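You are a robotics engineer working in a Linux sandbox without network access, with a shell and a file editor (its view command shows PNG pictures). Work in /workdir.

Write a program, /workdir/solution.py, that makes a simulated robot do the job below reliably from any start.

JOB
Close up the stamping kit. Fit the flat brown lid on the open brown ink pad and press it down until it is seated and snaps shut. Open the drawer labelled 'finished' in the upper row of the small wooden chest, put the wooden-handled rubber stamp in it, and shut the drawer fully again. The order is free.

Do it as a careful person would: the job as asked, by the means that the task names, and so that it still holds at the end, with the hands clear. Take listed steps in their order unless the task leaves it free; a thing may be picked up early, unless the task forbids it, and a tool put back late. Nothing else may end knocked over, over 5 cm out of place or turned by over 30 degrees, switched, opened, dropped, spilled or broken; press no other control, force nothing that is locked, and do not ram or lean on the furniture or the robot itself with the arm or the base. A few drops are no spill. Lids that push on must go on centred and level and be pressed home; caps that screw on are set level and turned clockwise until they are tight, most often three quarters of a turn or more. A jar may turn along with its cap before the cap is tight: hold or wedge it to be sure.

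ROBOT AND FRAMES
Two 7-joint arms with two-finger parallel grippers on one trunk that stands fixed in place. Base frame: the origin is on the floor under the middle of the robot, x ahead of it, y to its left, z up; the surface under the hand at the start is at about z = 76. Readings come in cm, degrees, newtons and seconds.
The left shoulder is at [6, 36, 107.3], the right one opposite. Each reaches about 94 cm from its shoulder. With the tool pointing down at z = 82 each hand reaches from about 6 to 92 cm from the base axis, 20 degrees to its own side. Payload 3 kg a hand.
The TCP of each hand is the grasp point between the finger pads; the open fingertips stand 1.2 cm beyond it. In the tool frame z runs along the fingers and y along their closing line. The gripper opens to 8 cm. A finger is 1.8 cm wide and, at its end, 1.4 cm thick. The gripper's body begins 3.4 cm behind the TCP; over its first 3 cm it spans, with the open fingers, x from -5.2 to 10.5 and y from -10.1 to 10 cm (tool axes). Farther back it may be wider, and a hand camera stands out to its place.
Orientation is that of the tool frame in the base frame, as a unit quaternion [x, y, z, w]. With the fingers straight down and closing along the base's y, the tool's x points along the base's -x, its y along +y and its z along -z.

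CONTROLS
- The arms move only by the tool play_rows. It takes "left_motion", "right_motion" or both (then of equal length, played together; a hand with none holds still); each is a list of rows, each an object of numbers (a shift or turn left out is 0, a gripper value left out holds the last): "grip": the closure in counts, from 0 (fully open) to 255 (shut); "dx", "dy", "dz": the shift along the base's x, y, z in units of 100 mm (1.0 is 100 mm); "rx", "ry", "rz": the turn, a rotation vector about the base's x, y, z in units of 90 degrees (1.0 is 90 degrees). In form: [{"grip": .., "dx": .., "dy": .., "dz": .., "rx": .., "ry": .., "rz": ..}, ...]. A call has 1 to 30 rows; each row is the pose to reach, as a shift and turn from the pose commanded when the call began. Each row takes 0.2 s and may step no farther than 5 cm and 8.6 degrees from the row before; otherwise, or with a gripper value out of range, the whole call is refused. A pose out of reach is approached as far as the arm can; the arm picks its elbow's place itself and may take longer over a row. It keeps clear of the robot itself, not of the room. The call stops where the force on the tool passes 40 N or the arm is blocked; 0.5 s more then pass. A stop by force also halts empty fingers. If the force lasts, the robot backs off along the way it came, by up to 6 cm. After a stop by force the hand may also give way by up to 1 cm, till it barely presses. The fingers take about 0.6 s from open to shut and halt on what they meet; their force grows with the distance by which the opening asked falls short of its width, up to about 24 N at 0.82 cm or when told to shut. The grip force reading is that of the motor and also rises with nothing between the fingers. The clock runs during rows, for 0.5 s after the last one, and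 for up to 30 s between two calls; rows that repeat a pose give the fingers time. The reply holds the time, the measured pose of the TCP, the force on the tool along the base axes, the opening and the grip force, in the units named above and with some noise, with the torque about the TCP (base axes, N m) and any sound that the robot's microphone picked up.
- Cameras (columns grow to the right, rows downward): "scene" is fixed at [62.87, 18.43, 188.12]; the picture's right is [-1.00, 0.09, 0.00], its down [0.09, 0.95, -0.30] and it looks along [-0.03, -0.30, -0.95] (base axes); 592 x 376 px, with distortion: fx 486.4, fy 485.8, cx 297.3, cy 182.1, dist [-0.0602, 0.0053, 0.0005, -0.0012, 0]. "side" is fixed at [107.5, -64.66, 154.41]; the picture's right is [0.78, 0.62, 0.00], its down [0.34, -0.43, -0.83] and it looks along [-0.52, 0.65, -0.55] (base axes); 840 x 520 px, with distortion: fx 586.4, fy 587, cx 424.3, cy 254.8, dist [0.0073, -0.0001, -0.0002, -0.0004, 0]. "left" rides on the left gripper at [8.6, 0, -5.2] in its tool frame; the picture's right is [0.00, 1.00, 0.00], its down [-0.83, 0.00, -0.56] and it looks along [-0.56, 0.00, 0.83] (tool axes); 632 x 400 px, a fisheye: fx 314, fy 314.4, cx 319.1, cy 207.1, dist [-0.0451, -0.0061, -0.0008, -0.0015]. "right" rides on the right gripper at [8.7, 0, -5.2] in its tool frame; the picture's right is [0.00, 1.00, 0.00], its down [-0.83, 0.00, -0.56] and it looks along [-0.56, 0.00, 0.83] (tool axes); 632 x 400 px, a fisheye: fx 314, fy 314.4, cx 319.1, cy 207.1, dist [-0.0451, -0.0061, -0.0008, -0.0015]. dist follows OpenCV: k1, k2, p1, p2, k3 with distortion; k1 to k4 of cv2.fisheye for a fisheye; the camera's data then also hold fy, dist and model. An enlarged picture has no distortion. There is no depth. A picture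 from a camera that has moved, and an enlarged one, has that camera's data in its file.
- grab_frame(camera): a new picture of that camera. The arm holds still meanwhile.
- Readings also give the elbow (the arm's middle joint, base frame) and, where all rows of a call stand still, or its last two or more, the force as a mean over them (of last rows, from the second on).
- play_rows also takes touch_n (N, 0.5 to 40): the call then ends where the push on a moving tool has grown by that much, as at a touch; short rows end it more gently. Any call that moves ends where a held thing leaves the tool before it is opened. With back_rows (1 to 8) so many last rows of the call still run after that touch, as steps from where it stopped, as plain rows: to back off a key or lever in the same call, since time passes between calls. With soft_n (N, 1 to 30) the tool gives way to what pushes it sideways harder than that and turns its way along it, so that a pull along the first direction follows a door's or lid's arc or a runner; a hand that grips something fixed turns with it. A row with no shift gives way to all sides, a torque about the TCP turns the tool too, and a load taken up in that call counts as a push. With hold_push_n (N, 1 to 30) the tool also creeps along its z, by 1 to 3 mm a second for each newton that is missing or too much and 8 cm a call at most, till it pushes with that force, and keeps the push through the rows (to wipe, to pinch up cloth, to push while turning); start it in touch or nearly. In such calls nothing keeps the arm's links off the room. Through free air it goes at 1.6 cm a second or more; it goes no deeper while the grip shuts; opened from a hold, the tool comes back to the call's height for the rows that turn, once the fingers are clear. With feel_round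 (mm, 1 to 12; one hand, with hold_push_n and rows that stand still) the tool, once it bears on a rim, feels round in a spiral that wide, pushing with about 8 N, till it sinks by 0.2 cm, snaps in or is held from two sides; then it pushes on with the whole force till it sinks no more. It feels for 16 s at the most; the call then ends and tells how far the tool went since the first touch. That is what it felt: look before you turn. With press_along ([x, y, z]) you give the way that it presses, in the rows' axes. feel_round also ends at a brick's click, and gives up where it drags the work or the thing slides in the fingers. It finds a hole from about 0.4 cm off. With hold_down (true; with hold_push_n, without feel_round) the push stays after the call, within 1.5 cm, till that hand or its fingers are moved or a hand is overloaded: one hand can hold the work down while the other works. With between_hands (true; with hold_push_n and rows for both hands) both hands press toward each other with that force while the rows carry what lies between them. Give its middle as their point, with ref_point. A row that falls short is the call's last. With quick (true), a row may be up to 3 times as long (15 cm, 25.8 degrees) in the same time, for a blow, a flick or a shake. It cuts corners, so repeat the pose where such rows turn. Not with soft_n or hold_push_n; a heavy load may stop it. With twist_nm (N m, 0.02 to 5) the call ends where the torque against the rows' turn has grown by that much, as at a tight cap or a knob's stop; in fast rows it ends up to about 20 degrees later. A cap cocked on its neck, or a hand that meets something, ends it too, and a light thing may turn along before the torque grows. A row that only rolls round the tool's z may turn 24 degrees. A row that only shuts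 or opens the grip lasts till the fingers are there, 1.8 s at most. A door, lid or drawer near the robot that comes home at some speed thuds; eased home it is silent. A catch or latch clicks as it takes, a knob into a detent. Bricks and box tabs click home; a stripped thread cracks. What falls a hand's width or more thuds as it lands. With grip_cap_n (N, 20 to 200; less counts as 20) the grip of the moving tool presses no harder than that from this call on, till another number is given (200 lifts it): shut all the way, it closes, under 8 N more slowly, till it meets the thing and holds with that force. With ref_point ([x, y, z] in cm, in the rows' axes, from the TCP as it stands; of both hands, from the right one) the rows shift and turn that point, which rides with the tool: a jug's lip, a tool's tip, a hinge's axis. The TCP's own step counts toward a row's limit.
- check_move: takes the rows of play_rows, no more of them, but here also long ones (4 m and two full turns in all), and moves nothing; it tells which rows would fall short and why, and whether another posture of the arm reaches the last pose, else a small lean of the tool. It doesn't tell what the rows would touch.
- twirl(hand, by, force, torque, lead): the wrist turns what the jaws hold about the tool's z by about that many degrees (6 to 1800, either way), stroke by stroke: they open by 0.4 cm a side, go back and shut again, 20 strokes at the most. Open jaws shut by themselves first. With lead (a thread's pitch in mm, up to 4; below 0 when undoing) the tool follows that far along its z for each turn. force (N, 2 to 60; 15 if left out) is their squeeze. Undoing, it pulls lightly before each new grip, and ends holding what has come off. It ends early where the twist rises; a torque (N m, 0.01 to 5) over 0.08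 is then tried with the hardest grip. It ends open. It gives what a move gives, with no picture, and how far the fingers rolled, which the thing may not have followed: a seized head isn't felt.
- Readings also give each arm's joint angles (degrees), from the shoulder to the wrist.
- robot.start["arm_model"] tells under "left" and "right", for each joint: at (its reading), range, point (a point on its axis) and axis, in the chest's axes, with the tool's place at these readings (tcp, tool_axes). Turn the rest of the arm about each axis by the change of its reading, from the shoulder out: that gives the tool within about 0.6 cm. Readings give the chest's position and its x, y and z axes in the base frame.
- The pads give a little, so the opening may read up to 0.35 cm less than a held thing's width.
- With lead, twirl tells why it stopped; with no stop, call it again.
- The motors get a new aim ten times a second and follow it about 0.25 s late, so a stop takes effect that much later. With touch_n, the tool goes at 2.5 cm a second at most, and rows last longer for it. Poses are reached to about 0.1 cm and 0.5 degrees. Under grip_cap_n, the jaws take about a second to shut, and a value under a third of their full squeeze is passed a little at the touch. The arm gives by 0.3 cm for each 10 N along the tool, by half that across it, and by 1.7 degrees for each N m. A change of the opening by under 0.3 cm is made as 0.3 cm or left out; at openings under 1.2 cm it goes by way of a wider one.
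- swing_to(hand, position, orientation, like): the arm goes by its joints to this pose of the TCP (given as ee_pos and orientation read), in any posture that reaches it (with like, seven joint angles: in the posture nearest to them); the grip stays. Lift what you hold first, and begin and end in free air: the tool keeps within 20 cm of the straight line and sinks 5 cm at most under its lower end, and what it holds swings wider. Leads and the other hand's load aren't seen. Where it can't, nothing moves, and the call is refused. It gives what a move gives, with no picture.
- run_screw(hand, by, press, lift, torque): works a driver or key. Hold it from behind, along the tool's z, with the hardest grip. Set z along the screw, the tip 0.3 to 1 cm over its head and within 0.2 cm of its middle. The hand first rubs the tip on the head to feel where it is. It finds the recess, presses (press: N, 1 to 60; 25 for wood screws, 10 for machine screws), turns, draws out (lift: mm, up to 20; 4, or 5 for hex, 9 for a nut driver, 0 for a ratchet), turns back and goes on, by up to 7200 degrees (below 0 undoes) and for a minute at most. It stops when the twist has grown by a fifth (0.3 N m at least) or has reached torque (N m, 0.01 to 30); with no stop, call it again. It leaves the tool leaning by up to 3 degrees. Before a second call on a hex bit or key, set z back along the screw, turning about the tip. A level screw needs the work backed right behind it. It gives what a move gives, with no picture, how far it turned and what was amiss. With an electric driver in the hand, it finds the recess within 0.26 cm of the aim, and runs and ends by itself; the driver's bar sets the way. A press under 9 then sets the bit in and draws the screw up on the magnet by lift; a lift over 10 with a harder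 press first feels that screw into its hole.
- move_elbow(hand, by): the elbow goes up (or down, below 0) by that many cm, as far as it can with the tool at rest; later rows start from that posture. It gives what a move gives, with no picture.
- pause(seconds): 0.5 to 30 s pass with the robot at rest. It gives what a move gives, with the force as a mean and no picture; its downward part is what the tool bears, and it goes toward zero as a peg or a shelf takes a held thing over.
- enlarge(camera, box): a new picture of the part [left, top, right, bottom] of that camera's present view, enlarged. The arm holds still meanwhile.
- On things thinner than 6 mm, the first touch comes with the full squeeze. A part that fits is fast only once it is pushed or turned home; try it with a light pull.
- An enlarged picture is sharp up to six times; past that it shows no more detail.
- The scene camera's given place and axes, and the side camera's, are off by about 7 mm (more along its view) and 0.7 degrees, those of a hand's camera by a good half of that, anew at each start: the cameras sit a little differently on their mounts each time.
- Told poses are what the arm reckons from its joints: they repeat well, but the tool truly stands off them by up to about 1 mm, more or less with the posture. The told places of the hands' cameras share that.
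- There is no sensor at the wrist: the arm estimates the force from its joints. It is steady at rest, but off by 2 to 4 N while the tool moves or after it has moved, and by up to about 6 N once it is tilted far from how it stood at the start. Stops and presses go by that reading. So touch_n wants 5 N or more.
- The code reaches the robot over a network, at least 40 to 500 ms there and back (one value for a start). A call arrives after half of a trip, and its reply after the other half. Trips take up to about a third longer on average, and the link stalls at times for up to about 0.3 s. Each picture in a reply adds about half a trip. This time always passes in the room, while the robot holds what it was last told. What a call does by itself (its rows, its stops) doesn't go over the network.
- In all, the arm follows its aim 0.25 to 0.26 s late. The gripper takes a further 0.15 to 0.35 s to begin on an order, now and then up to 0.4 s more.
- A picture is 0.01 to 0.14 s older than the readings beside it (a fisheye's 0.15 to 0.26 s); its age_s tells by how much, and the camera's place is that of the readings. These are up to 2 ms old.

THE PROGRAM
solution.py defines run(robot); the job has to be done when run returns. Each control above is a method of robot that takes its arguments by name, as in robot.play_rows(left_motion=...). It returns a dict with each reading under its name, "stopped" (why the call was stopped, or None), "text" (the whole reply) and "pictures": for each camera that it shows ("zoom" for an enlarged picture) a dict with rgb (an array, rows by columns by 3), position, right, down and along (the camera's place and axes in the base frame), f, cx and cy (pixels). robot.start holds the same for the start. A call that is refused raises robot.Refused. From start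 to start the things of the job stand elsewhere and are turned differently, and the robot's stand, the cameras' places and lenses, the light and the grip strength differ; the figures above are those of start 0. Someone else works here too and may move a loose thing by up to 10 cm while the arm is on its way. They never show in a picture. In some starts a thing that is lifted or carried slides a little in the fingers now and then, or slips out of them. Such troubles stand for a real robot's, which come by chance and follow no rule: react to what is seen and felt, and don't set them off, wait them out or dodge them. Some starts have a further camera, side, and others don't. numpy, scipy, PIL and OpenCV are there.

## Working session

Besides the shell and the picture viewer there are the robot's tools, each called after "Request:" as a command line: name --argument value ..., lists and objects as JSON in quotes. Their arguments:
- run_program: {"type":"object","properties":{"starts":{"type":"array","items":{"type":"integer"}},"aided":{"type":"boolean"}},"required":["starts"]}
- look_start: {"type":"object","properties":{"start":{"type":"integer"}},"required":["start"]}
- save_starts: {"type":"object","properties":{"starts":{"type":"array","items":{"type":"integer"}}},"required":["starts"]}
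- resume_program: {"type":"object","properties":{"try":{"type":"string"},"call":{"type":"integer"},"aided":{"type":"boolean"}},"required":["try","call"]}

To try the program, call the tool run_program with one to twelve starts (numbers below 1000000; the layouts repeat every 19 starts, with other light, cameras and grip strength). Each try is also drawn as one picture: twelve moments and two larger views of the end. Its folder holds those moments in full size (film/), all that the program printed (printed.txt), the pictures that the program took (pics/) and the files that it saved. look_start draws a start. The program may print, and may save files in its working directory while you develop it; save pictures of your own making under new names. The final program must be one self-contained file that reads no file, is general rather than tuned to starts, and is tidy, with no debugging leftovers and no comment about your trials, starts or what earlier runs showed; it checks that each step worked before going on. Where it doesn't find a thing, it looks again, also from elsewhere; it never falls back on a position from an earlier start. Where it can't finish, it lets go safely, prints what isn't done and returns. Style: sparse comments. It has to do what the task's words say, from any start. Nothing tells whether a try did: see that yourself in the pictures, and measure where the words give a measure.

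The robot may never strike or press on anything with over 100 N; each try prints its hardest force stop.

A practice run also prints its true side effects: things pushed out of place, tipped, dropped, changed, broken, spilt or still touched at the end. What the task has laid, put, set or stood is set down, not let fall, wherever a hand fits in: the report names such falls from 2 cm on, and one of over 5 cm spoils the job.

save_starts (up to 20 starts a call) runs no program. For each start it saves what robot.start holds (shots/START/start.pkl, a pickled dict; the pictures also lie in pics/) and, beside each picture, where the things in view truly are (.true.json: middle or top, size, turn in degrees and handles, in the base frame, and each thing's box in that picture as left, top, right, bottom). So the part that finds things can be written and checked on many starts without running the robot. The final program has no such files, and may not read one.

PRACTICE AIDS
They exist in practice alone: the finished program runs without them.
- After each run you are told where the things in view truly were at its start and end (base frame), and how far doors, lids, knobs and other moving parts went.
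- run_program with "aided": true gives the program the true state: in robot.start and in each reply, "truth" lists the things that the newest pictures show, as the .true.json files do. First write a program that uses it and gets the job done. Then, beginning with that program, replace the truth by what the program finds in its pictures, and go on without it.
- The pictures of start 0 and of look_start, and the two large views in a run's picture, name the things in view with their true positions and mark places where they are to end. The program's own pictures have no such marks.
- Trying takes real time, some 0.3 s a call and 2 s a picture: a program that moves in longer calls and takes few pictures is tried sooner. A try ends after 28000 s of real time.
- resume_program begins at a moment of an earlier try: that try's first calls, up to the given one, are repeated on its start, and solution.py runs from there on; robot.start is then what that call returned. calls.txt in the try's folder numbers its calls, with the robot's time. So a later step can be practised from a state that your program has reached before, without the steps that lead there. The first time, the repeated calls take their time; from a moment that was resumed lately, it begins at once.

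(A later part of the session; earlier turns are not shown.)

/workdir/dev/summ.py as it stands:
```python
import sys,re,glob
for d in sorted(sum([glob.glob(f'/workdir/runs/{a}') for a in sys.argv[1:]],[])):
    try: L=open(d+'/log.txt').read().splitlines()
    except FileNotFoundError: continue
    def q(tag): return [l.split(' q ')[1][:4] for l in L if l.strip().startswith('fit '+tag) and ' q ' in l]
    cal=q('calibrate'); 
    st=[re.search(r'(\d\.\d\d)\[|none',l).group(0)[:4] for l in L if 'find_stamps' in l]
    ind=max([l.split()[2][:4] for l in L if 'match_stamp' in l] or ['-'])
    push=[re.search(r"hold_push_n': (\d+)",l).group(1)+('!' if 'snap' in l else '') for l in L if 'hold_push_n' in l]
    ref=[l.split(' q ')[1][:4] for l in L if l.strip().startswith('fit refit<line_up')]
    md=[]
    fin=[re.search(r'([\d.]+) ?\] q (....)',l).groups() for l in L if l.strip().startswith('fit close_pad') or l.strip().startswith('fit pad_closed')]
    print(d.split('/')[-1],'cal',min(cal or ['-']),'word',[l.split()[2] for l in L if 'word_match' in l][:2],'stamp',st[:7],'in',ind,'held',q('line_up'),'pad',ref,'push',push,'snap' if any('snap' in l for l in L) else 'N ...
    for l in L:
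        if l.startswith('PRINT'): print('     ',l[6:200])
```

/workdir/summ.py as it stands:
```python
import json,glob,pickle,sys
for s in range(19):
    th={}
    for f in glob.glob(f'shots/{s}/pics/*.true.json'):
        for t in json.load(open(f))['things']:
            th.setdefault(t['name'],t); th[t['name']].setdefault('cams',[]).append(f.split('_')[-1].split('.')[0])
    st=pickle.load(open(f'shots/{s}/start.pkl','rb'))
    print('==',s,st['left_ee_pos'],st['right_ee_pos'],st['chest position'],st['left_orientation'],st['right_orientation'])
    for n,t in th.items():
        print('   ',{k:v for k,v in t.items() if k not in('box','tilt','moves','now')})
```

Request:
run_program --starts '[8,9,10,11,12,13,14,15,16,17,18]' --aided true

```text
start 8: the program ran to its end; ended at 251 s after 104 calls; force stops 0; side effects: none; picture: runs/008_start8/film.png
truly, at the start (base frame, cm): dye ink pad middle [47.1, -14.4, 76.6], turned -140.0 degrees; finished drawer middle [85.1, 3.7, 89.1], slid to 0.0 (shut 0.0, open 12.0); rubber stamp middle [57.2, -6.6, 78.9], turned 114.0 degrees
truly, at the end (base frame, cm): dye ink pad middle [47.1, -14.5, 76.6], turned -140.0 degrees; finished drawer middle [85.4, 3.5, 89.1], slid to -0.0 (shut 0.0, open 12.0); rubber stamp middle [84.4, 3.4, 90.1], turned 91.0 degrees
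truly, parts that move: finished drawer slides from 0 (shut) to 120 (open) mm: 0 at the start, 0 to 117.4 on the way, -0 at the end; circles drawer slides from 0 (shut) to 120 (open) mm: 0 at the start, 0 to 0 on the way, 0 at the end; rings drawer slides from 0 (shut) to 120 (open) mm: 0 at the start, 0 to 0.1 on the way, 0.1 at the end; magnets drawer slides from 0 (shut) to 120 (open) mm: 0 at the start, 0 to 0 on the way, 0 at the end; domes drawer slides from 0 (shut) to 120 (open) mm: 0 at the start, 0 to 0 on the way, 0 at the end; caps drawer slides from 0 (shut) to 120 (open) mm: 0 at the start, 0 to 0.1 on the way, 0.1 at the end

start 9: the program ran to its end; ended at 226 s after 100 calls; force stops 0; side effects: none; picture: runs/008_start9/film.png
truly, at the start (base frame, cm): dye ink pad middle [47.2, -16.4, 76.6], turned 92.0 degrees; finished drawer middle [85.1, 13.7, 89.1], slid to 0.0 (shut 0.0, open 12.0); rubber stamp middle [41.0, -1.1, 78.9], turned 66.0 degrees
truly, at the end (base frame, cm): dye ink pad middle [47.2, -16.5, 76.6], turned 92.0 degrees; finished drawer middle [85.1, 13.7, 89.1], slid to 0.01 (shut 0.0, open 12.0); rubber stamp middle [84.1, 13.7, 90.1], turned 90.0 degrees
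truly, parts that move: finished drawer slides from 0 (shut) to 120 (open) mm: 0 at the start, 0 to 116.9 on the way, 0.1 at the end; circles drawer slides from 0 (shut) to 120 (open) mm: 0 at the start, 0 to 0 on the way, 0 at the end; magnets drawer slides from 0 (shut) to 120 (open) mm: 0 at the start, 0 to 0 on the way, 0 at the end; domes drawer slides from 0 (shut) to 120 (open) mm: 0 at the start, 0 to 0 on the way, 0 at the end; rings drawer slides from 0 (shut) to 120 (open) mm: 0 at the start, 0 to 0.1 on the way, 0.1 at the end; caps drawer slides from 0 (shut) to 120 (open) mm: 0 at the start, 0 to 0.1 on the way, 0.1 at the end

start 10: the program ran to its end; ended at 237 s after 107 calls; force stops 0; side effects: none; picture: runs/008_start10/film.png
truly, at the start (base frame, cm): dye ink pad middle [44.5, -12.5, 76.6], turned 26.0 degrees; finished drawer middle [85.1, 13.7, 89.1], slid to 0.0 (shut 0.0, open 12.0); rubber stamp middle [52.8, 0.7, 78.9], turned -120.0 degrees
truly, at the end (base frame, cm): dye ink pad middle [44.4, -12.5, 76.6], turned 26.0 degrees; finished drawer middle [85.2, 13.7, 89.1], slid to 0.0 (shut 0.0, open 12.0); rubber stamp middle [84.1, 13.6, 90.1], turned -91.0 degrees
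truly, parts that move: finished drawer slides from 0 (shut) to 120 (open) mm: 0 at the start, 0 to 117.6 on the way, 0 at the end; circles drawer slides from 0 (shut) to 120 (open) mm: 0 at the start, 0 to 0 on the way, 0 at the end; magnets drawer slides from 0 (shut) to 120 (open) mm: 0 at the start, 0 to 0 on the way, 0 at the end; domes drawer slides from 0 (shut) to 120 (open) mm: 0 at the start, 0 to 0 on the way, 0 at the end; rings drawer slides from 0 (shut) to 120 (open) mm: 0 at the start, 0 to 0.1 on the way, 0.1 at the end; caps drawer slides from 0 (shut) to 120 (open) mm: 0 at the start, 0 to 0.1 on the way, 0.1 at the end
putting the stamp in the drawer: the stamp is no longer between the fingers

start 11: the program ran to its end; ended at 270 s after 119 calls; force stops 0; side effects: none; picture: runs/008_start11/film.png
truly, at the start (base frame, cm): dye ink pad middle [36.0, 1.6, 76.6], turned 167.0 degrees; finished drawer middle [80.1, 8.7, 89.1], slid to 0.0 (shut 0.0, open 12.0); rubber stamp middle [39.9, -14.6, 78.9], turned -1.0 degrees
truly, at the end (base frame, cm): dye ink pad middle [36.0, 1.6, 76.6], turned 167.0 degrees; finished drawer middle [80.0, 8.8, 89.1], slid to -0.0 (shut 0.0, open 12.0); rubber stamp middle [79.2, 8.8, 90.1], turned 89.0 degrees
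truly, parts that move: finished drawer slides from 0 (shut) to 120 (open) mm: 0 at the start, 0 to 116.7 on the way, -0 at the end; circles drawer slides from 0 (shut) to 120 (open) mm: 0 at the start, 0 to 0 on the way, 0 at the end; rings drawer slides from 0 (shut) to 120 (open) mm: 0 at the start, 0 to 0 on the way, 0 at the end; magnets drawer slides from 0 (shut) to 120 (open) mm: 0 at the start, 0 to 0 on the way, 0 at the end; domes drawer slides from 0 (shut) to 120 (open) mm: 0 at the start, 0 to 0 on the way, 0 at the end; caps drawer slides from 0 (shut) to 120 (open) mm: 0 at the start, 0 to 0 on the way, 0 at the end

start 12: the program ran to its end; ended at 341 s after 143 calls; force stops 0; side effects: none; picture: runs/008_start12/film.png
truly, at the start (base frame, cm): dye ink pad middle [54.8, -8.1, 76.6], turned -79.0 degrees; finished drawer middle [85.1, 3.7, 89.1], slid to 0.0 (shut 0.0, open 12.0); rubber stamp middle [56.5, -38.0, 78.9], turned 39.0 degrees
truly, at the end (base frame, cm): dye ink pad middle [54.8, -8.1, 76.6], turned -79.0 degrees; finished drawer middle [85.1, 3.7, 89.1], slid to 0.0 (shut 0.0, open 12.0); rubber stamp middle [84.3, 3.8, 90.1], turned 94.0 degrees
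truly, parts that move: finished drawer slides from 0 (shut) to 120 (open) mm: 0 at the start, 0 to 117 on the way, 0 at the end; circles drawer slides from 0 (shut) to 120 (open) mm: 0 at the start, 0 to 0 on the way, 0 at the end; rings drawer slides from 0 (shut) to 120 (open) mm: 0 at the start, 0 to 0 on the way, 0 at the end; magnets drawer slides from 0 (shut) to 120 (open) mm: 0 at the start, 0 to 0 on the way, 0 at the end; domes drawer slides from 0 (shut) to 120 (open) mm: 0 at the start, 0 to 0 on the way, 0 at the end; caps drawer slides from 0 (shut) to 120 (open) mm: 0 at the start, 0 to 0 on the way, 0 at the end; punch lever turns from 0 (shut) to 14 (open) degrees: -0 at the start, -0 to -0 on the way, -0 at the end; lighter safety switch slides from 0 (shut) to 5 (open) mm: 0 at the start, 0 to 0 on the way, 0 at the end
putting the stamp in the drawer: the stamp slipped out of the fingers

start 13: the program ran to its end; ended at 318 s after 155 calls; force stops 0; side effects: none; picture: runs/008_start13/film.png
truly, at the start (base frame, cm): dye ink pad middle [46.1, 6.3, 76.6], turned 170.0 degrees; finished drawer middle [85.1, 8.7, 89.1], slid to 0.0 (shut 0.0, open 12.0); rubber stamp middle [53.2, -20.5, 78.9], turned -171.0 degrees
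truly, at the end (base frame, cm): dye ink pad middle [46.1, 6.3, 76.6], turned 170.0 degrees; finished drawer middle [85.6, 8.5, 89.1], slid to -0.0 (shut 0.0, open 12.0); rubber stamp middle [84.6, 8.6, 90.1], turned -89.0 degrees
truly, parts that move: finished drawer slides from 0 (shut) to 120 (open) mm: 0 at the start, 0 to 117.3 on the way, -0 at the end; circles drawer slides from 0 (shut) to 120 (open) mm: 0 at the start, 0 to 0 on the way, 0 at the end; magnets drawer slides from 0 (shut) to 120 (open) mm: 0 at the start, 0 to 0 on the way, 0 at the end; domes drawer slides from 0 (shut) to 120 (open) mm: 0 at the start, 0 to 0 on the way, 0 at the end; rings drawer slides from 0 (shut) to 120 (open) mm: 0 at the start, 0 to 0 on the way, 0 at the end; caps drawer slides from 0 (shut) to 120 (open) mm: 0 at the start, 0 to 0 on the way, 0 at the end
putting the stamp in the drawer: the lid was not where it had been seen
closing the ink pad: the lid is no longer between the fingers
closing the ink pad: the lid is no longer between the fingers
closing the ink pad: the lid is no longer between the fingers
closing the ink pad: the lid is no longer between the fingers
closing the ink pad: the lid is no longer between the fingers

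start 14: the program ran to its end; ended at 244 s after 106 calls; force stops 0; side effects: none; picture: runs/008_start14/film.png
truly, at the start (base frame, cm): dye ink pad middle [41.2, -20.8, 76.6], turned -115.0 degrees; finished drawer middle [85.1, 3.7, 89.1], slid to 0.0 (shut 0.0, open 12.0); rubber stamp middle [50.6, -25.4, 78.9], turned 141.0 degrees
truly, at the end (base frame, cm): dye ink pad middle [41.2, -20.8, 76.6], turned -115.0 degrees; finished drawer middle [85.6, 3.4, 89.1], slid to -0.0 (shut 0.0, open 12.0); rubber stamp middle [84.4, 3.3, 90.1], turned -83.0 degrees
truly, parts that move: finished drawer slides from 0 (shut) to 120 (open) mm: 0 at the start, 0 to 117.3 on the way, -0 at the end; circles drawer slides from 0 (shut) to 120 (open) mm: 0 at the start, 0 to 0 on the way, 0 at the end; rings drawer slides from 0 (shut) to 120 (open) mm: 0 at the start, 0 to 0.1 on the way, 0.1 at the end; magnets drawer slides from 0 (shut) to 120 (open) mm: 0 at the start, 0 to 0 on the way, 0 at the end; domes drawer slides from 0 (shut) to 120 (open) mm: 0 at the start, 0 to 0 on the way, 0 at the end; caps drawer slides from 0 (shut) to 120 (open) mm: 0 at the start, 0 to 0.4 on the way, 0.4 at the end

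start 15: the program ran to its end; ended at 211 s after 98 calls; force stops 0; side effects: none; picture: runs/008_start15/film.png
truly, at the start (base frame, cm): dye ink pad middle [47.1, -8.1, 76.6], turned 26.0 degrees; finished drawer middle [80.1, 3.7, 89.1], slid to 0.0 (shut 0.0, open 12.0); rubber stamp middle [46.9, -21.1, 78.9], turned -87.0 degrees
truly, at the end (base frame, cm): dye ink pad middle [47.2, -8.0, 76.6], turned 26.0 degrees; finished drawer middle [80.1, 3.7, 89.1], slid to 0.0 (shut 0.0, open 12.0); rubber stamp middle [79.2, 3.7, 90.1], turned -84.0 degrees; finished drawer tray top [81.4, 3.7, 87.1], turned -90.0 degrees
truly, parts that move: finished drawer slides from 0 (shut) to 120 (open) mm: 0 at the start, 0 to 118.2 on the way, 0 at the end; circles drawer slides from 0 (shut) to 120 (open) mm: 0 at the start, 0 to 0 on the way, 0 at the end; rings drawer slides from 0 (shut) to 120 (open) mm: 0 at the start, 0 to 0.1 on the way, 0.1 at the end; magnets drawer slides from 0 (shut) to 120 (open) mm: 0 at the start, 0 to 0 on the way, 0 at the end; domes drawer slides from 0 (shut) to 120 (open) mm: 0 at the start, 0 to 0 on the way, 0 at the end; caps drawer slides from 0 (shut) to 120 (open) mm: 0 at the start, 0 to 0 on the way, 0 at the end

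start 16: the program ran to its end; ended at 304 s after 147 calls; force stops 0; side effects: none; picture: runs/008_start16/film.png
truly, at the start (base frame, cm): dye ink pad middle [45.7, -23.7, 76.6], turned -177.0 degrees; finished drawer middle [85.1, 8.7, 89.1], slid to 0.0 (shut 0.0, open 12.0); rubber stamp middle [60.1, -36.7, 78.9], turned 75.0 degrees
truly, at the end (base frame, cm): dye ink pad middle [45.7, -23.7, 76.6], turned -177.0 degrees; finished drawer middle [85.1, 8.7, 89.1], slid to 0.0 (shut 0.0, open 12.0); rubber stamp middle [84.0, 8.7, 90.1], turned 91.0 degrees
truly, parts that move: finished drawer slides from 0 (shut) to 120 (open) mm: 0 at the start, 0 to 117.5 on the way, 0 at the end; circles drawer slides from 0 (shut) to 120 (open) mm: 0 at the start, 0 to 0 on the way, 0 at the end; magnets drawer slides from 0 (shut) to 120 (open) mm: 0 at the start, 0 to 0.2 on the way, 0.2 at the end; domes drawer slides from 0 (shut) to 120 (open) mm: 0 at the start, 0 to 0 on the way, 0 at the end; rings drawer slides from 0 (shut) to 120 (open) mm: 0 at the start, 0 to 0 on the way, 0 at the end; caps drawer slides from 0 (shut) to 120 (open) mm: 0 at the start, 0 to 0 on the way, 0 at the end; punch lever turns from 0 (shut) to 14 (open) degrees: -0 at the start, -0 to -0 on the way, -0 at the end; lighter safety switch slides from 0 (shut) to 5 (open) mm: 0 at the start, 0 to 0 on the way, 0 at the end
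putting the stamp in the drawer: the stamp is no longer between the fingers

start 17: the program ran to its end; ended at 300 s after 143 calls; force stops 0; side effects: none; picture: runs/008_start17/film.png
truly, at the start (base frame, cm): dye ink pad middle [50.5, -6.4, 76.6], turned -54.0 degrees; finished drawer middle [85.1, 3.7, 89.1], slid to 0.0 (shut 0.0, open 12.0); rubber stamp middle [49.6, -32.6, 78.9], turned -89.0 degrees
truly, at the end (base frame, cm): dye ink pad middle [50.6, -6.5, 76.6], turned -54.0 degrees; finished drawer middle [85.1, 3.7, 89.1], slid to 0.0 (shut 0.0, open 12.0); rubber stamp middle [84.2, 3.8, 90.1], turned -90.0 degrees; finished drawer tray top [86.4, 3.7, 87.1], turned -90.0 degrees
truly, parts that move: finished drawer slides from 0 (shut) to 120 (open) mm: 0 at the start, 0 to 116.6 on the way, 0 at the end; circles drawer slides from 0 (shut) to 120 (open) mm: 0 at the start, 0 to 0 on the way, 0 at the end; rings drawer slides from 0 (shut) to 120 (open) mm: 0 at the start, 0 to 0 on the way, 0 at the end; magnets drawer slides from 0 (shut) to 120 (open) mm: 0 at the start, 0 to 0.1 on the way, 0.1 at the end; domes drawer slides from 0 (shut) to 120 (open) mm: 0 at the start, 0 to 0 on the way, 0 at the end; caps drawer slides from 0 (shut) to 120 (open) mm: 0 at the start, 0 to 0 on the way, 0 at the end
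putting the stamp in the drawer: the stamp is no longer between the fingers

start 18: the program ran to its end; ended at 269 s after 129 calls; force stops 0; side effects: none; picture: runs/008_start18/film.png
truly, at the start (base frame, cm): dye ink pad middle [56.1, 7.7, 76.6], turned -110.0 degrees; finished drawer middle [90.1, 3.7, 89.1], slid to 0.0 (shut 0.0, open 12.0); rubber stamp middle [50.3, -36.9, 78.9], turned -145.0 degrees
truly, at the end (base frame, cm): dye ink pad middle [56.3, 7.5, 76.6], turned -111.0 degrees; finished drawer middle [90.3, 3.6, 89.1], slid to -0.0 (shut 0.0, open 12.0); rubber stamp middle [89.3, 3.5, 90.1], turned -85.0 degrees
truly, parts that move: finished drawer slides from 0 (shut) to 120 (open) mm: 0 at the start, 0 to 117.3 on the way, -0 at the end; magnets drawer slides from 0 (shut) to 120 (open) mm: 0 at the start, 0 to 0.1 on the way, 0.1 at the end; circles drawer slides from 0 (shut) to 120 (open) mm: 0 at the start, 0 to 0 on the way, 0 at the end; domes drawer slides from 0 (shut) to 120 (open) mm: 0 at the start, 0 to 0 on the way, 0 at the end; rings drawer slides from 0 (shut) to 120 (open) mm: 0 at the start, 0 to 0.3 on the way, 0.3 at the end; caps drawer slides from 0 (shut) to 120 (open) mm: 0 at the start, 0 to 0 on the way, 0 at the end
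```

```bash
cd /workdir; python3 dev/summ.py '008*' | tr -d "'"
```

```text
008_start10 cal 0.82 word [0.92, 0.50] stamp [0.33, 0.67, 0.42, 0.64, 0.69] in 0.72 held [0.92] pad [0.91] push [12!] snap [(0.72, 1.00)]
      putting the stamp in the drawer: the stamp is no longer between the fingers
008_start11 cal 0.72 word [0.93, 0.54] stamp [0.46, 0.33, 0.45, 0.32, 0.51, 0.44, none] in 0.66 held [0.78] pad [1.00] push [12] snap [(0.79, 0.96)]
008_start12 cal 0.78 word [0.93, 0.54] stamp [0.40, 0.54, 0.51, 0.47, 0.50, 0.70, 0.63] in 0.66 held [0.98] pad [0.97] push [12!] snap [(0.75, 1.00)]
      putting the stamp in the drawer: the stamp slipped out of the fingers
008_start13 cal 0.43 word [0.91, 0.54] stamp [0.41, 0.56, 0.66] in 0.76 held [0.92] pad [0.90] push [12!] snap [(0.93, 0.96)]
      putting the stamp in the drawer: the lid was not where it had been seen
      closing the ink pad: the lid is no longer between the fingers
      closing the ink pad: the lid is no longer between the fingers
      closing the ink pad: the lid is no longer between the fingers
      closing the ink pad: the lid is no longer between the fingers
      closing the ink pad: the lid is no longer between the fingers
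008_start14 cal 0.81 word [0.95, 0.54] stamp [0.49, 0.65, 0.66] in 0.74 held [0.96, 0.93] pad [1.00, 1.00] push [12!] snap [(0.76, 0.98)]
008_start15 cal 0.98 word [0.93, 0.53] stamp [0.58, 0.71, 0.67] in 0.71 held [0.85] pad [1.00] push [12!] snap [(0.75, 1.00)]
008_start16 cal 0.85 word [0.92, 0.55] stamp [0.39, 0.59, 0.35, 0.72, 0.60, 0.51, 0.64] in 0.73 held [0.97] pad [0.99] push [12!] snap [(0.8, 0.99)]
      putting the stamp in the drawer: the stamp is no longer between the fingers
008_start17 cal 0.85 word [0.92, 0.54] stamp [0.41, 0.68, 0.75, 0.61, 0.57, 0.68, 0.67] in 0.74 held [0.86] pad [0.89] push [12] snap [(0.74, 1.00)]
      putting the stamp in the drawer: the stamp is no longer between the fingers
008_start18 cal 0.77 word [0.93, 0.53] stamp [0.43, 0.55, 0.56, 0.70, 0.65] in 0.68 held [0.97] pad [0.96] push [12!] snap [(0.73, 0.99)]
008_start8 cal 0.79 word [0.95, 0.54] stamp [0.33, 0.64, 0.72] in 0.73 held [0.94] pad [0.94] push [12] snap [(0.69, 1.00)]
008_start9 cal 0.88 word [0.93, 0.55] stamp [0.37, 0.68, 0.72] in 0.67 held [1.00] pad [0.99] push [12!] snap [(0.79, 0.99)]
```

```bash
cd /workdir; echo == 12; grep -B7 -A9 PRINT runs/008_start12/log.txt | cut -c1-200 | sed 's/ q \[[^]]*\]//'; echo == 13; grep -B12 -A12 -m1 PRINT runs/008_start13/log.txt | cut -c1-170| sed 's/ q \[[^]]*\]//';  grep -B12 -m2 "PRINT closing" runs/008_start13/log.txt | cut -c1-170| sed 's/ q \[[^]]*\]//'
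```

```text
== 12
#39 t83 pick<bring_near r [ 56.6  -37.93  84.13] yaw -51.7 z [-0.01  0.  ] F [-0.9  0.1  0.9] op 5.0 0.1   
#40 grab_frame pick<bring_near view 18
      find_stamps sightings<refit 0.51[ 56.51 -37.84 128.  ]w2.45 0.49[ 56.53 -37.86 128.  ]w2.45 0.8s
      fit refit<pick [ 56.5  -37.89 128.02] q 0.71 0.0s
#41 t87 pick<bring_near r [ 56.5  -37.93  81.25] yaw -51.7 z [0. 0.] F [-0.9  2.8  2.3] op 5.0 0.1 {'touch_n': 7}  
#42 t89 jaws<pick r [ 56.5  -37.93  81.26] yaw -51.7 z [0.01 0.  ] F [-0.9  2.8  2.4] op 2.26 20.9   
#43 t91 pick<bring_near r [ 56.49 -37.93  88.09] yaw -51.6 z [0. 0.] F [0.2 0.  1.4] op 0.0 16.2  row 6 (right hand): the held thing left the tool; the commanded pose i
PRINT putting the stamp in the drawer: the stamp slipped out of the fingers
#44 t92 jaws<let_go l [ 36.03  54.12 120.01] yaw 0.0 z [-0.  0.] F [ 3.4 -0.2  0.4] op 6.99 0.0   
#45 t94 jaws<let_go r [ 56.5  -37.92  88.09] yaw -51.7 z [0. 0.] F [0.3 0.1 1.6] op 6.95 0.1   
#46 t96 park<travel r [ 56.46 -37.94 102.02] yaw -51.7 z [0. 0.] F [-1.1  2.  -0.2] op 6.95 0.0   
#47 t99 park<travel r [ 36.01 -53.94 119.96] yaw -0.1 z [ 0. -0.] F [-0.1  1.  -0.8] op 6.95 0.1   
#48 t104 travel<overlook l [ 52.81  -4.23 108.03] yaw 0.1 z [-0.26 -0.  ] F [1.3 3.2 0.4] op 6.99 0.0   
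#49 grab_frame overlook<free_spot view 19
#50 t109 park<travel l [ 35.93  54.07 119.93] yaw -0.1 z [-0.01  0.  ] F [ 1.8  0.2 -0.1] op 6.99 0.1   
#51 t113 travel<inspect r [ 56.48 -37.96  89.29] yaw -51.4 z [-0.  0.] F [ 0.1 -0.2  1.2] op 6.95 0.1   
#52 grab_frame inspect<pick view 20
== 13
#5 t12 travel<overlook l [ 52.03  17.92 116.03] yaw 0.0 z [-0.26 -0.  ] F [-0.4  0.7  0.1] op 7.99 0.1   
#6 grab_frame overlook<survey view 1
      find_chest survey<read_chest 0.82[78.  21.6 -3. ]w6.0 0.6s
      find_flats sightings<search lid 1.07[59.    8.75 90.  ]w6.0 pad 0.72[ 45.25   5.   172.5 ]w6.0 2.4s
      find_flats sightings<search lid 1.07[59.    8.75 90.  ]w6.0 pad 0.72[ 45.25   5.   172.5 ]w6.0 2.5s
      find_stamps sightings<search 0.41[ 52.59 -20.85 100.  ]w2.45 1.3s
#7 t19 travel<calibrate l [50.85  3.89 93.97] yaw -27.3 z [0. 0.] F [-0.6  1.1  0.7] op 7.99 0.1   
#8 grab_frame calibrate<read_chest view 2
      fit calibrate<read_chest [61.91  8.39 86.49] q 0.43 mount [-0.04 -0.1  -0.06  0.03 -0.   -0.02] 0.1s
#9 t22 travel<overlook l [ 60.99   8.81 104.04] yaw 0.1 z [-0.26 -0.  ] F [-0.3  0.6 -0.1] op 7.99 0.1   
#10 grab_frame overlook<search view 3
      find_flats sightings<search lid 1.03[60.  10.5 90. ]w6.0 pad none 1.7s
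PRINT putting the stamp in the drawer: the lid was not where it had been seen
#11 t25 jaws<let_go l [ 60.99   8.8  104.05] yaw 0.0 z [-0.26  0.  ] F [-0.3  0.6  0. ] op 7.01 0.0   
#12 t26 jaws<let_go r [ 35.96 -54.03 120.  ] yaw 0.1 z [-0.   -0.01] F [ 1.5 -0.7  0. ] op 7.01 0.1   
#13 t29 travel<calibrate l [36.44  1.84 93.95] yaw -38.3 z [-0. -0.] F [1.2 0.2 0.3] op 7.01 0.1   
#14 grab_frame calibrate<read_chest view 4
      fit calibrate<read_chest [ 45.82   6.98 170.24] q 1.00 mount [-0.07 -0.51  0.82  0.23 -0.18 -0.1 ] 0.1s
#15 t32 travel<calibrate l [46.81 16.37 94.01] yaw -38.4 z [0. 0.] F [-1.9  0.8  0.8] op 7.01 0.0   
#16 grab_frame calibrate<read_chest view 5
      fit calibrate<read_chest [ 45.77   7.14 170.22] q 0.98 mount [-0.   -0.59  0.88  0.31 -0.   -0.02] 0.1s
#17 t34 travel<calibrate l [45.78  7.09 85.48] yaw -38.1 z [-0. -0.] F [-1.6  0.4  0.1] op 7.01 0.1   
#18 grab_frame calibrate<read_chest view 6
      fit calibrate<read_chest [ 45.75   7.09 170.13] q 0.98 mount [ 0.   -0.6   0.88  0.27 -0.11  0.01] 0.4s
#19 t38 travel<calibrate l [45.8   7.13 87.05] yaw 26.6 z [-0.  0.] F [-1.3  0.2 -0.8] op 7.01 0.0   
      fit refit<inspect [ 46.16   6.31 170.22] q 1.00 0.0s
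#83 t193 travel<inspect l [60.11 10.5  85.43] yaw -89.8 z [0. 0.] F [ 0.3  0.2 -0.4] op 4.99 0.1   
#84 grab_frame inspect<pick view 19
      fit refit<inspect [60.06  9.95 89.76] q 0.76 0.0s
      find_flats refit<inspect lid 0.82[60.25 10.25 90.  ]w6.0 pad none 0.2s
      fit refit<inspect [60.06  9.95 89.77] q 0.77 0.0s
#85 t195 jaws<pick l [60.11 10.5  85.45] yaw -89.8 z [0. 0.] F [ 0.4  0.2 -0.5] op 6.98 0.1   
#86 t197 pick<close_pad l [59.98  9.99 80.29] yaw -90.3 z [ 0. -0.] F [-1.   0.5  1.3] op 6.98 0.0   
#87 grab_frame pick<close_pad view 20
      fit refit<pick [60.06  9.96 89.81] q 0.59 0.0s
      find_flats refit<pick lid 0.96[60.31 10.2  90.  ]w6.0 pad none 0.2s
      fit refit<pick [60.06  9.96 89.81] q 0.60 0.0s
PRINT closing the ink pad: the lid is no longer between the fingers
--
#91 t206 travel<inspect l [46.13  6.26 85.43] yaw -9.8 z [ 0. -0.] F [0.3 1.2 0.6] op 6.98 0.0   
#92 grab_frame inspect<close_pad view 21
      fit refit<inspect [ 46.17   6.31 170.12] q 1.00 0.0s
#93 t210 travel<inspect l [60.05  9.96 85.44] yaw -90.3 z [0.   0.01] F [ 0.1 -0.3  0.4] op 6.98 0.0   
#94 grab_frame inspect<pick view 22
      fit refit<inspect [60.06  9.97 89.71] q 0.80 0.0s
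#95 t212 jaws<pick l [60.03  9.97 85.43] yaw -90.2 z [0.   0.01] F [ 0.2 -0.5  0.1] op 6.98 0.1   
#96 t214 pick<close_pad l [60.07  9.99 80.27] yaw -90.6 z [-0. -0.] F [-1.2  0.7  1.5] op 6.98 0.0   
#97 grab_frame pick<close_pad view 23
      fit refit<pick [60.06  9.97 89.77] q 0.60 0.0s
      find_flats refit<pick lid 0.98[60.31 10.22 90.  ]w6.0 pad none 0.2s
      fit refit<pick [60.06  9.97 89.76] q 0.60 0.0s
PRINT closing the ink pad: the lid is no longer between the fingers
```

```bash
cd /workdir; for s in 13 14 8 15; do echo == $s; grep -A1 "slide_drawer<shut.*touch_n': 8" -B1 runs/008_start$s/log.txt | cut -c1-170| sed 's/ q \[[^]]*\]//';  grep -A2 "slide_drawer<shut.*touch_n': 8"  runs/008_start$s/log.txt | tail -1| cut -c1-100; done; echo; grep -A22 -m1 "line_up" runs/008_start14/log.txt | cut -c1-170| sed 's/ q \[[^]]*\]//'; grep -h "find_stamps" runs/008_start11/log.txt
```

```text
== 13
#70 t160 slide_drawer<shut_drawer l [76.12  8.73 89.38] yaw -180.2 z [ 0.82 -0.  ] F [ 0.   0.8 -0.9] op 1.9 43.9 {'touch_n': 14}  
#71 t164 slide_drawer<shut_drawer l [77.23  8.48 89.37] yaw -180.4 z [ 0.82 -0.  ] F [-5.8 -0.9 -0.3] op 1.9 44.2 {'touch_n': 8}  
#72 t166 slide_drawer<shut_drawer l [77.37  8.41 89.39] yaw -180.5 z [ 0.82 -0.  ] F [-5.4 -2.4 -1.1] op 1.9 43.5   
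#73 t169 jaws<slide_drawer l [77.37  8.39 89.3 ] yaw -180.4 z [ 0.82 -0.  ] F [0.1 0.8 3.3] op 4.99 
== 14
#64 t156 slide_drawer<shut_drawer l [76.05  3.63 89.37] yaw -180.2 z [ 0.82 -0.  ] F [0.5 0.7 0.7] op 1.89 40.1 {'touch_n': 14}  
#65 t160 slide_drawer<shut_drawer l [77.03  3.42 89.4 ] yaw -180.4 z [ 0.82 -0.01] F [-3.1  0.7  0.9] op 1.89 40.3 {'touch_n': 8}  thud
#66 t161 slide_drawer<shut_drawer l [77.21  3.31 89.4 ] yaw -180.5 z [ 0.82 -0.01] F [-4.2 -1.6  1.1] op 1.89 40.0   
#67 t164 jaws<slide_drawer l [77.21  3.32 89.4 ] yaw -180.5 z [ 0.82 -0.01] F [ 1.5 -0.9  1. ] op 4.
== 8
#65 t161 slide_drawer<shut_drawer l [76.21  3.71 89.4 ] yaw -179.8 z [0.82 0.  ] F [0.  3.9 0. ] op 1.91 33.1 {'touch_n': 14}  
#66 t165 slide_drawer<shut_drawer l [77.11  3.45 89.4 ] yaw -180.3 z [ 0.82 -0.  ] F [ 2.2 -1.  -0.2] op 1.91 32.9 {'touch_n': 8} row 14
#67 t166 slide_drawer<shut_drawer l [77.2   3.44 89.42] yaw -180.3 z [ 0.82 -0.  ] F [ 0.4 -2.8 -0.5] op 1.91 33.1   
#68 t168 jaws<slide_drawer l [77.24  3.54 89.41] yaw -180.3 z [ 0.82 -0.  ] F [ 1.2  0.1 -0.7] op 5.
== 15
#64 t142 slide_drawer<shut_drawer l [70.92  3.64 89.46] yaw -180.3 z [ 0.82 -0.  ] F [ 0.9 -1.9  5.3] op 1.89 43.8 {'touch_n': 14}  
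#65 t145 slide_drawer<shut_drawer l [71.67  3.63 89.46] yaw -180.0 z [0.82 0.  ] F [ 1.6 -0.7  3.7] op 1.89 44.1 {'touch_n': 8} row 13 
#66 t146 slide_drawer<shut_drawer l [71.67  3.63 89.45] yaw -180.0 z [0.82 0.  ] F [-5.9  1.3  6.8] op 1.89 43.9   
#67 t148 jaws<slide_drawer l [71.67  3.63 89.46] yaw -180.0 z [0.82 0.  ] F [ 2.3 -0.6  0.9] op 4.99

#85 t204 travel<line_up l [ 39.22 -24.82  88.01] yaw -115.6 z [ 0.01 -0.01] F [-0.3  1.  -0.1] op 5.96 39.6   
#86 grab_frame line_up<close_pad view 19
      fit line_up<close_pad [ 0.08 -0.04 -1.48  0.24  0.15] q 0.96 0.0s
      fit refit<line_up [ 41.12 -20.91  64.5 ] q 1.00 0.0s
#87 t207 travel<press_on l [ 41.27 -20.79  88.02] yaw -115.5 z [0. 0.] F [-0.2 -0.8  0. ] op 5.96 40.0   
#88 t209 press_on<close_pad l [ 41.11 -20.89  79.57] yaw -116.1 z [-0.01 -0.  ] F [-0.5 -0.1  0.3] op 5.94 37.9   
#89 t210 press_on<close_pad l [ 41.22 -20.84  79.21] yaw -115.6 z [ 0. -0.] F [ 0.2 -0.5 -0.2] op 5.94 38.4   
#90 t213 press_on<close_pad l [ 41.24 -20.9   78.9 ] yaw -115.5 z [ 0. -0.] F [ 0.6 -2.1  0.9] op 5.94 37.9 {'touch_n': 6} row 8 (left ha
#91 t215 press_on<close_pad l [ 41.14 -20.77  81.16] yaw -115.5 z [-0.01 -0.  ] F [ 0.7 -0.4 -2.3] op 5.94 38.4   
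#92 t216 travel<line_up l [ 41.18 -20.75  84.96] yaw -115.5 z [0. 0.] F [-2.5 -1.5 -0.3] op 5.94 38.3   
#93 t218 travel<line_up l [ 39.19 -24.88  87.98] yaw -115.6 z [0. 0.] F [ 1.3 -0.1  0. ] op 5.94 37.9   
#94 grab_frame line_up<close_pad view 20
      fit line_up<close_pad [ 0.09 -0.07 -2.07  0.08 -0.21] q 0.93 0.0s
      fit refit<line_up [ 41.11 -20.89  64.49] q 1.00 0.0s
#95 t220 travel<press_on l [ 41.23 -20.94  88.01] yaw -115.5 z [ 0. -0.] F [-1.2 -0.2  0.8] op 5.94 37.8   
#96 t222 press_on<close_pad l [ 41.17 -20.75  80.17] yaw -115.6 z [ 0. -0.] F [-1.1  0.1  0. ] op 5.94 38.2   
#97 t224 press_on<close_pad l [ 41.21 -20.85  79.76] yaw -116.1 z [-0.    0.01] F [-1.1 -0.1  0. ] op 5.94 38.4   
#98 t227 press_on<close_pad l [ 41.23 -20.89  78.9 ] yaw -115.6 z [0. 0.] F [-0.5 -0.6  2.8] op 5.94 38.1 {'touch_n': 6} row 11 (left han
#99 t229 press_on<close_pad l [ 41.28 -20.91  78.76] yaw -115.6 z [0. 0.] F [-1.3  0.2 12. ] op 5.94 38.1 {'hold_push_n': 12}  snap
#100 t230 press_on<close_pad l [ 41.26 -20.8   78.78] yaw -115.6 z [0. 0.] F [-0.9 -0.5  2.7] op 5.94 37.5   
#101 t232 jaws<release l [ 41.26 -20.8   78.78] yaw -115.6 z [0. 0.] F [-0.7 -0.7  2. ] op 6.93 0.0   
#102 t234 close_pad<<module> l [ 41.22 -20.84  87.75] yaw -115.6 z [0. 0.] F [-0.8  0.3 -2.4] op 6.93 0.0   
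#103 grab_frame close_pad<<module> view 21
      find_stamps sightings<search 0.46[ 39.25 -14.7   96.  ]w2.45 0.43[ 39.35 -14.87  92.  ]w2.45 1.7s
      find_stamps sightings<search 0.33[ 39.63 -14.47  92.  ]w2.45 1.2s
      find_stamps sightings<search 0.45[ 39.33 -14.85  92.  ]w2.45 1.1s
      find_stamps sightings<search 0.32[ 39.65 -14.4   92.  ]w2.45 0.21[ 44.16  46.88 172.  ]w2.45 1.1s
      find_stamps sightings<search 0.51[ 39.52 -14.45  88.  ]w2.45 0.26[37.45 -0.3  72.  ]w2.45 0.9s
      find_stamps sightings<search 0.44[ 39.33 -14.72  88.  ]w2.45 1.0s
      find_stamps sightings<search none 0.8s
      find_stamps sightings<search 0.28[ 39.7  -14.44  88.  ]w2.45 0.24[33.91 40.32  0.  ]w2.45 0.21[ 40.08 -10.68  84.  ]w2.45 1.0s
      find_stamps sightings<search none 0.9s
      find_stamps sightings<refit 0.61[ 39.96 -14.48  88.  ]w2.45 0.60[ 39.99 -14.45  88.  ]w2.45 0.6s
      find_stamps sightings<refit 0.52[ 39.9  -14.49  84.  ]w2.45 0.52[ 39.9  -14.53  84.  ]w2.45 0.5s
```

```bash
cd /workdir; ls; ls dev runs | head -80; wc -l dev/p*.py
```

```text
dev
pics
runs
shots
solution.py
start0
summ.py
tmp
dev:
build.sh
kin.py
lib.py
mech_base.py
mont.py
old_p1.txt
old_p2.txt
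old_p3.txt
p1_geom.py
p2_view.py
p3_find.py
p4_arm.py
p5_job.py
summ.py
t1.py
t10.py
t11.py
t12.py
t13.py
t14.py
t2.py
t3.py
t4.py
t5.py
t6.py
t7.py
t8.py
t9.py
v0.py
z_dev.py

runs:
002_start0
003_start0
004_start1
004_start11
004_start12
004_start15
004_start18
004_start2
004_start22
004_start8
005_start17
005_start3
005_start5
006_start0
006_start1
007_start2
007_start3
007_start4
007_start5
007_start6
007_start7
008_start10
008_start11
008_start12
008_start13
008_start14
008_start15
008_start16
008_start17
008_start18
008_start8
008_start9
  193 dev/p1_geom.py
  130 dev/p2_view.py
  150 dev/p3_find.py
   90 dev/p4_arm.py
  440 dev/p5_job.py
 1003 total
```

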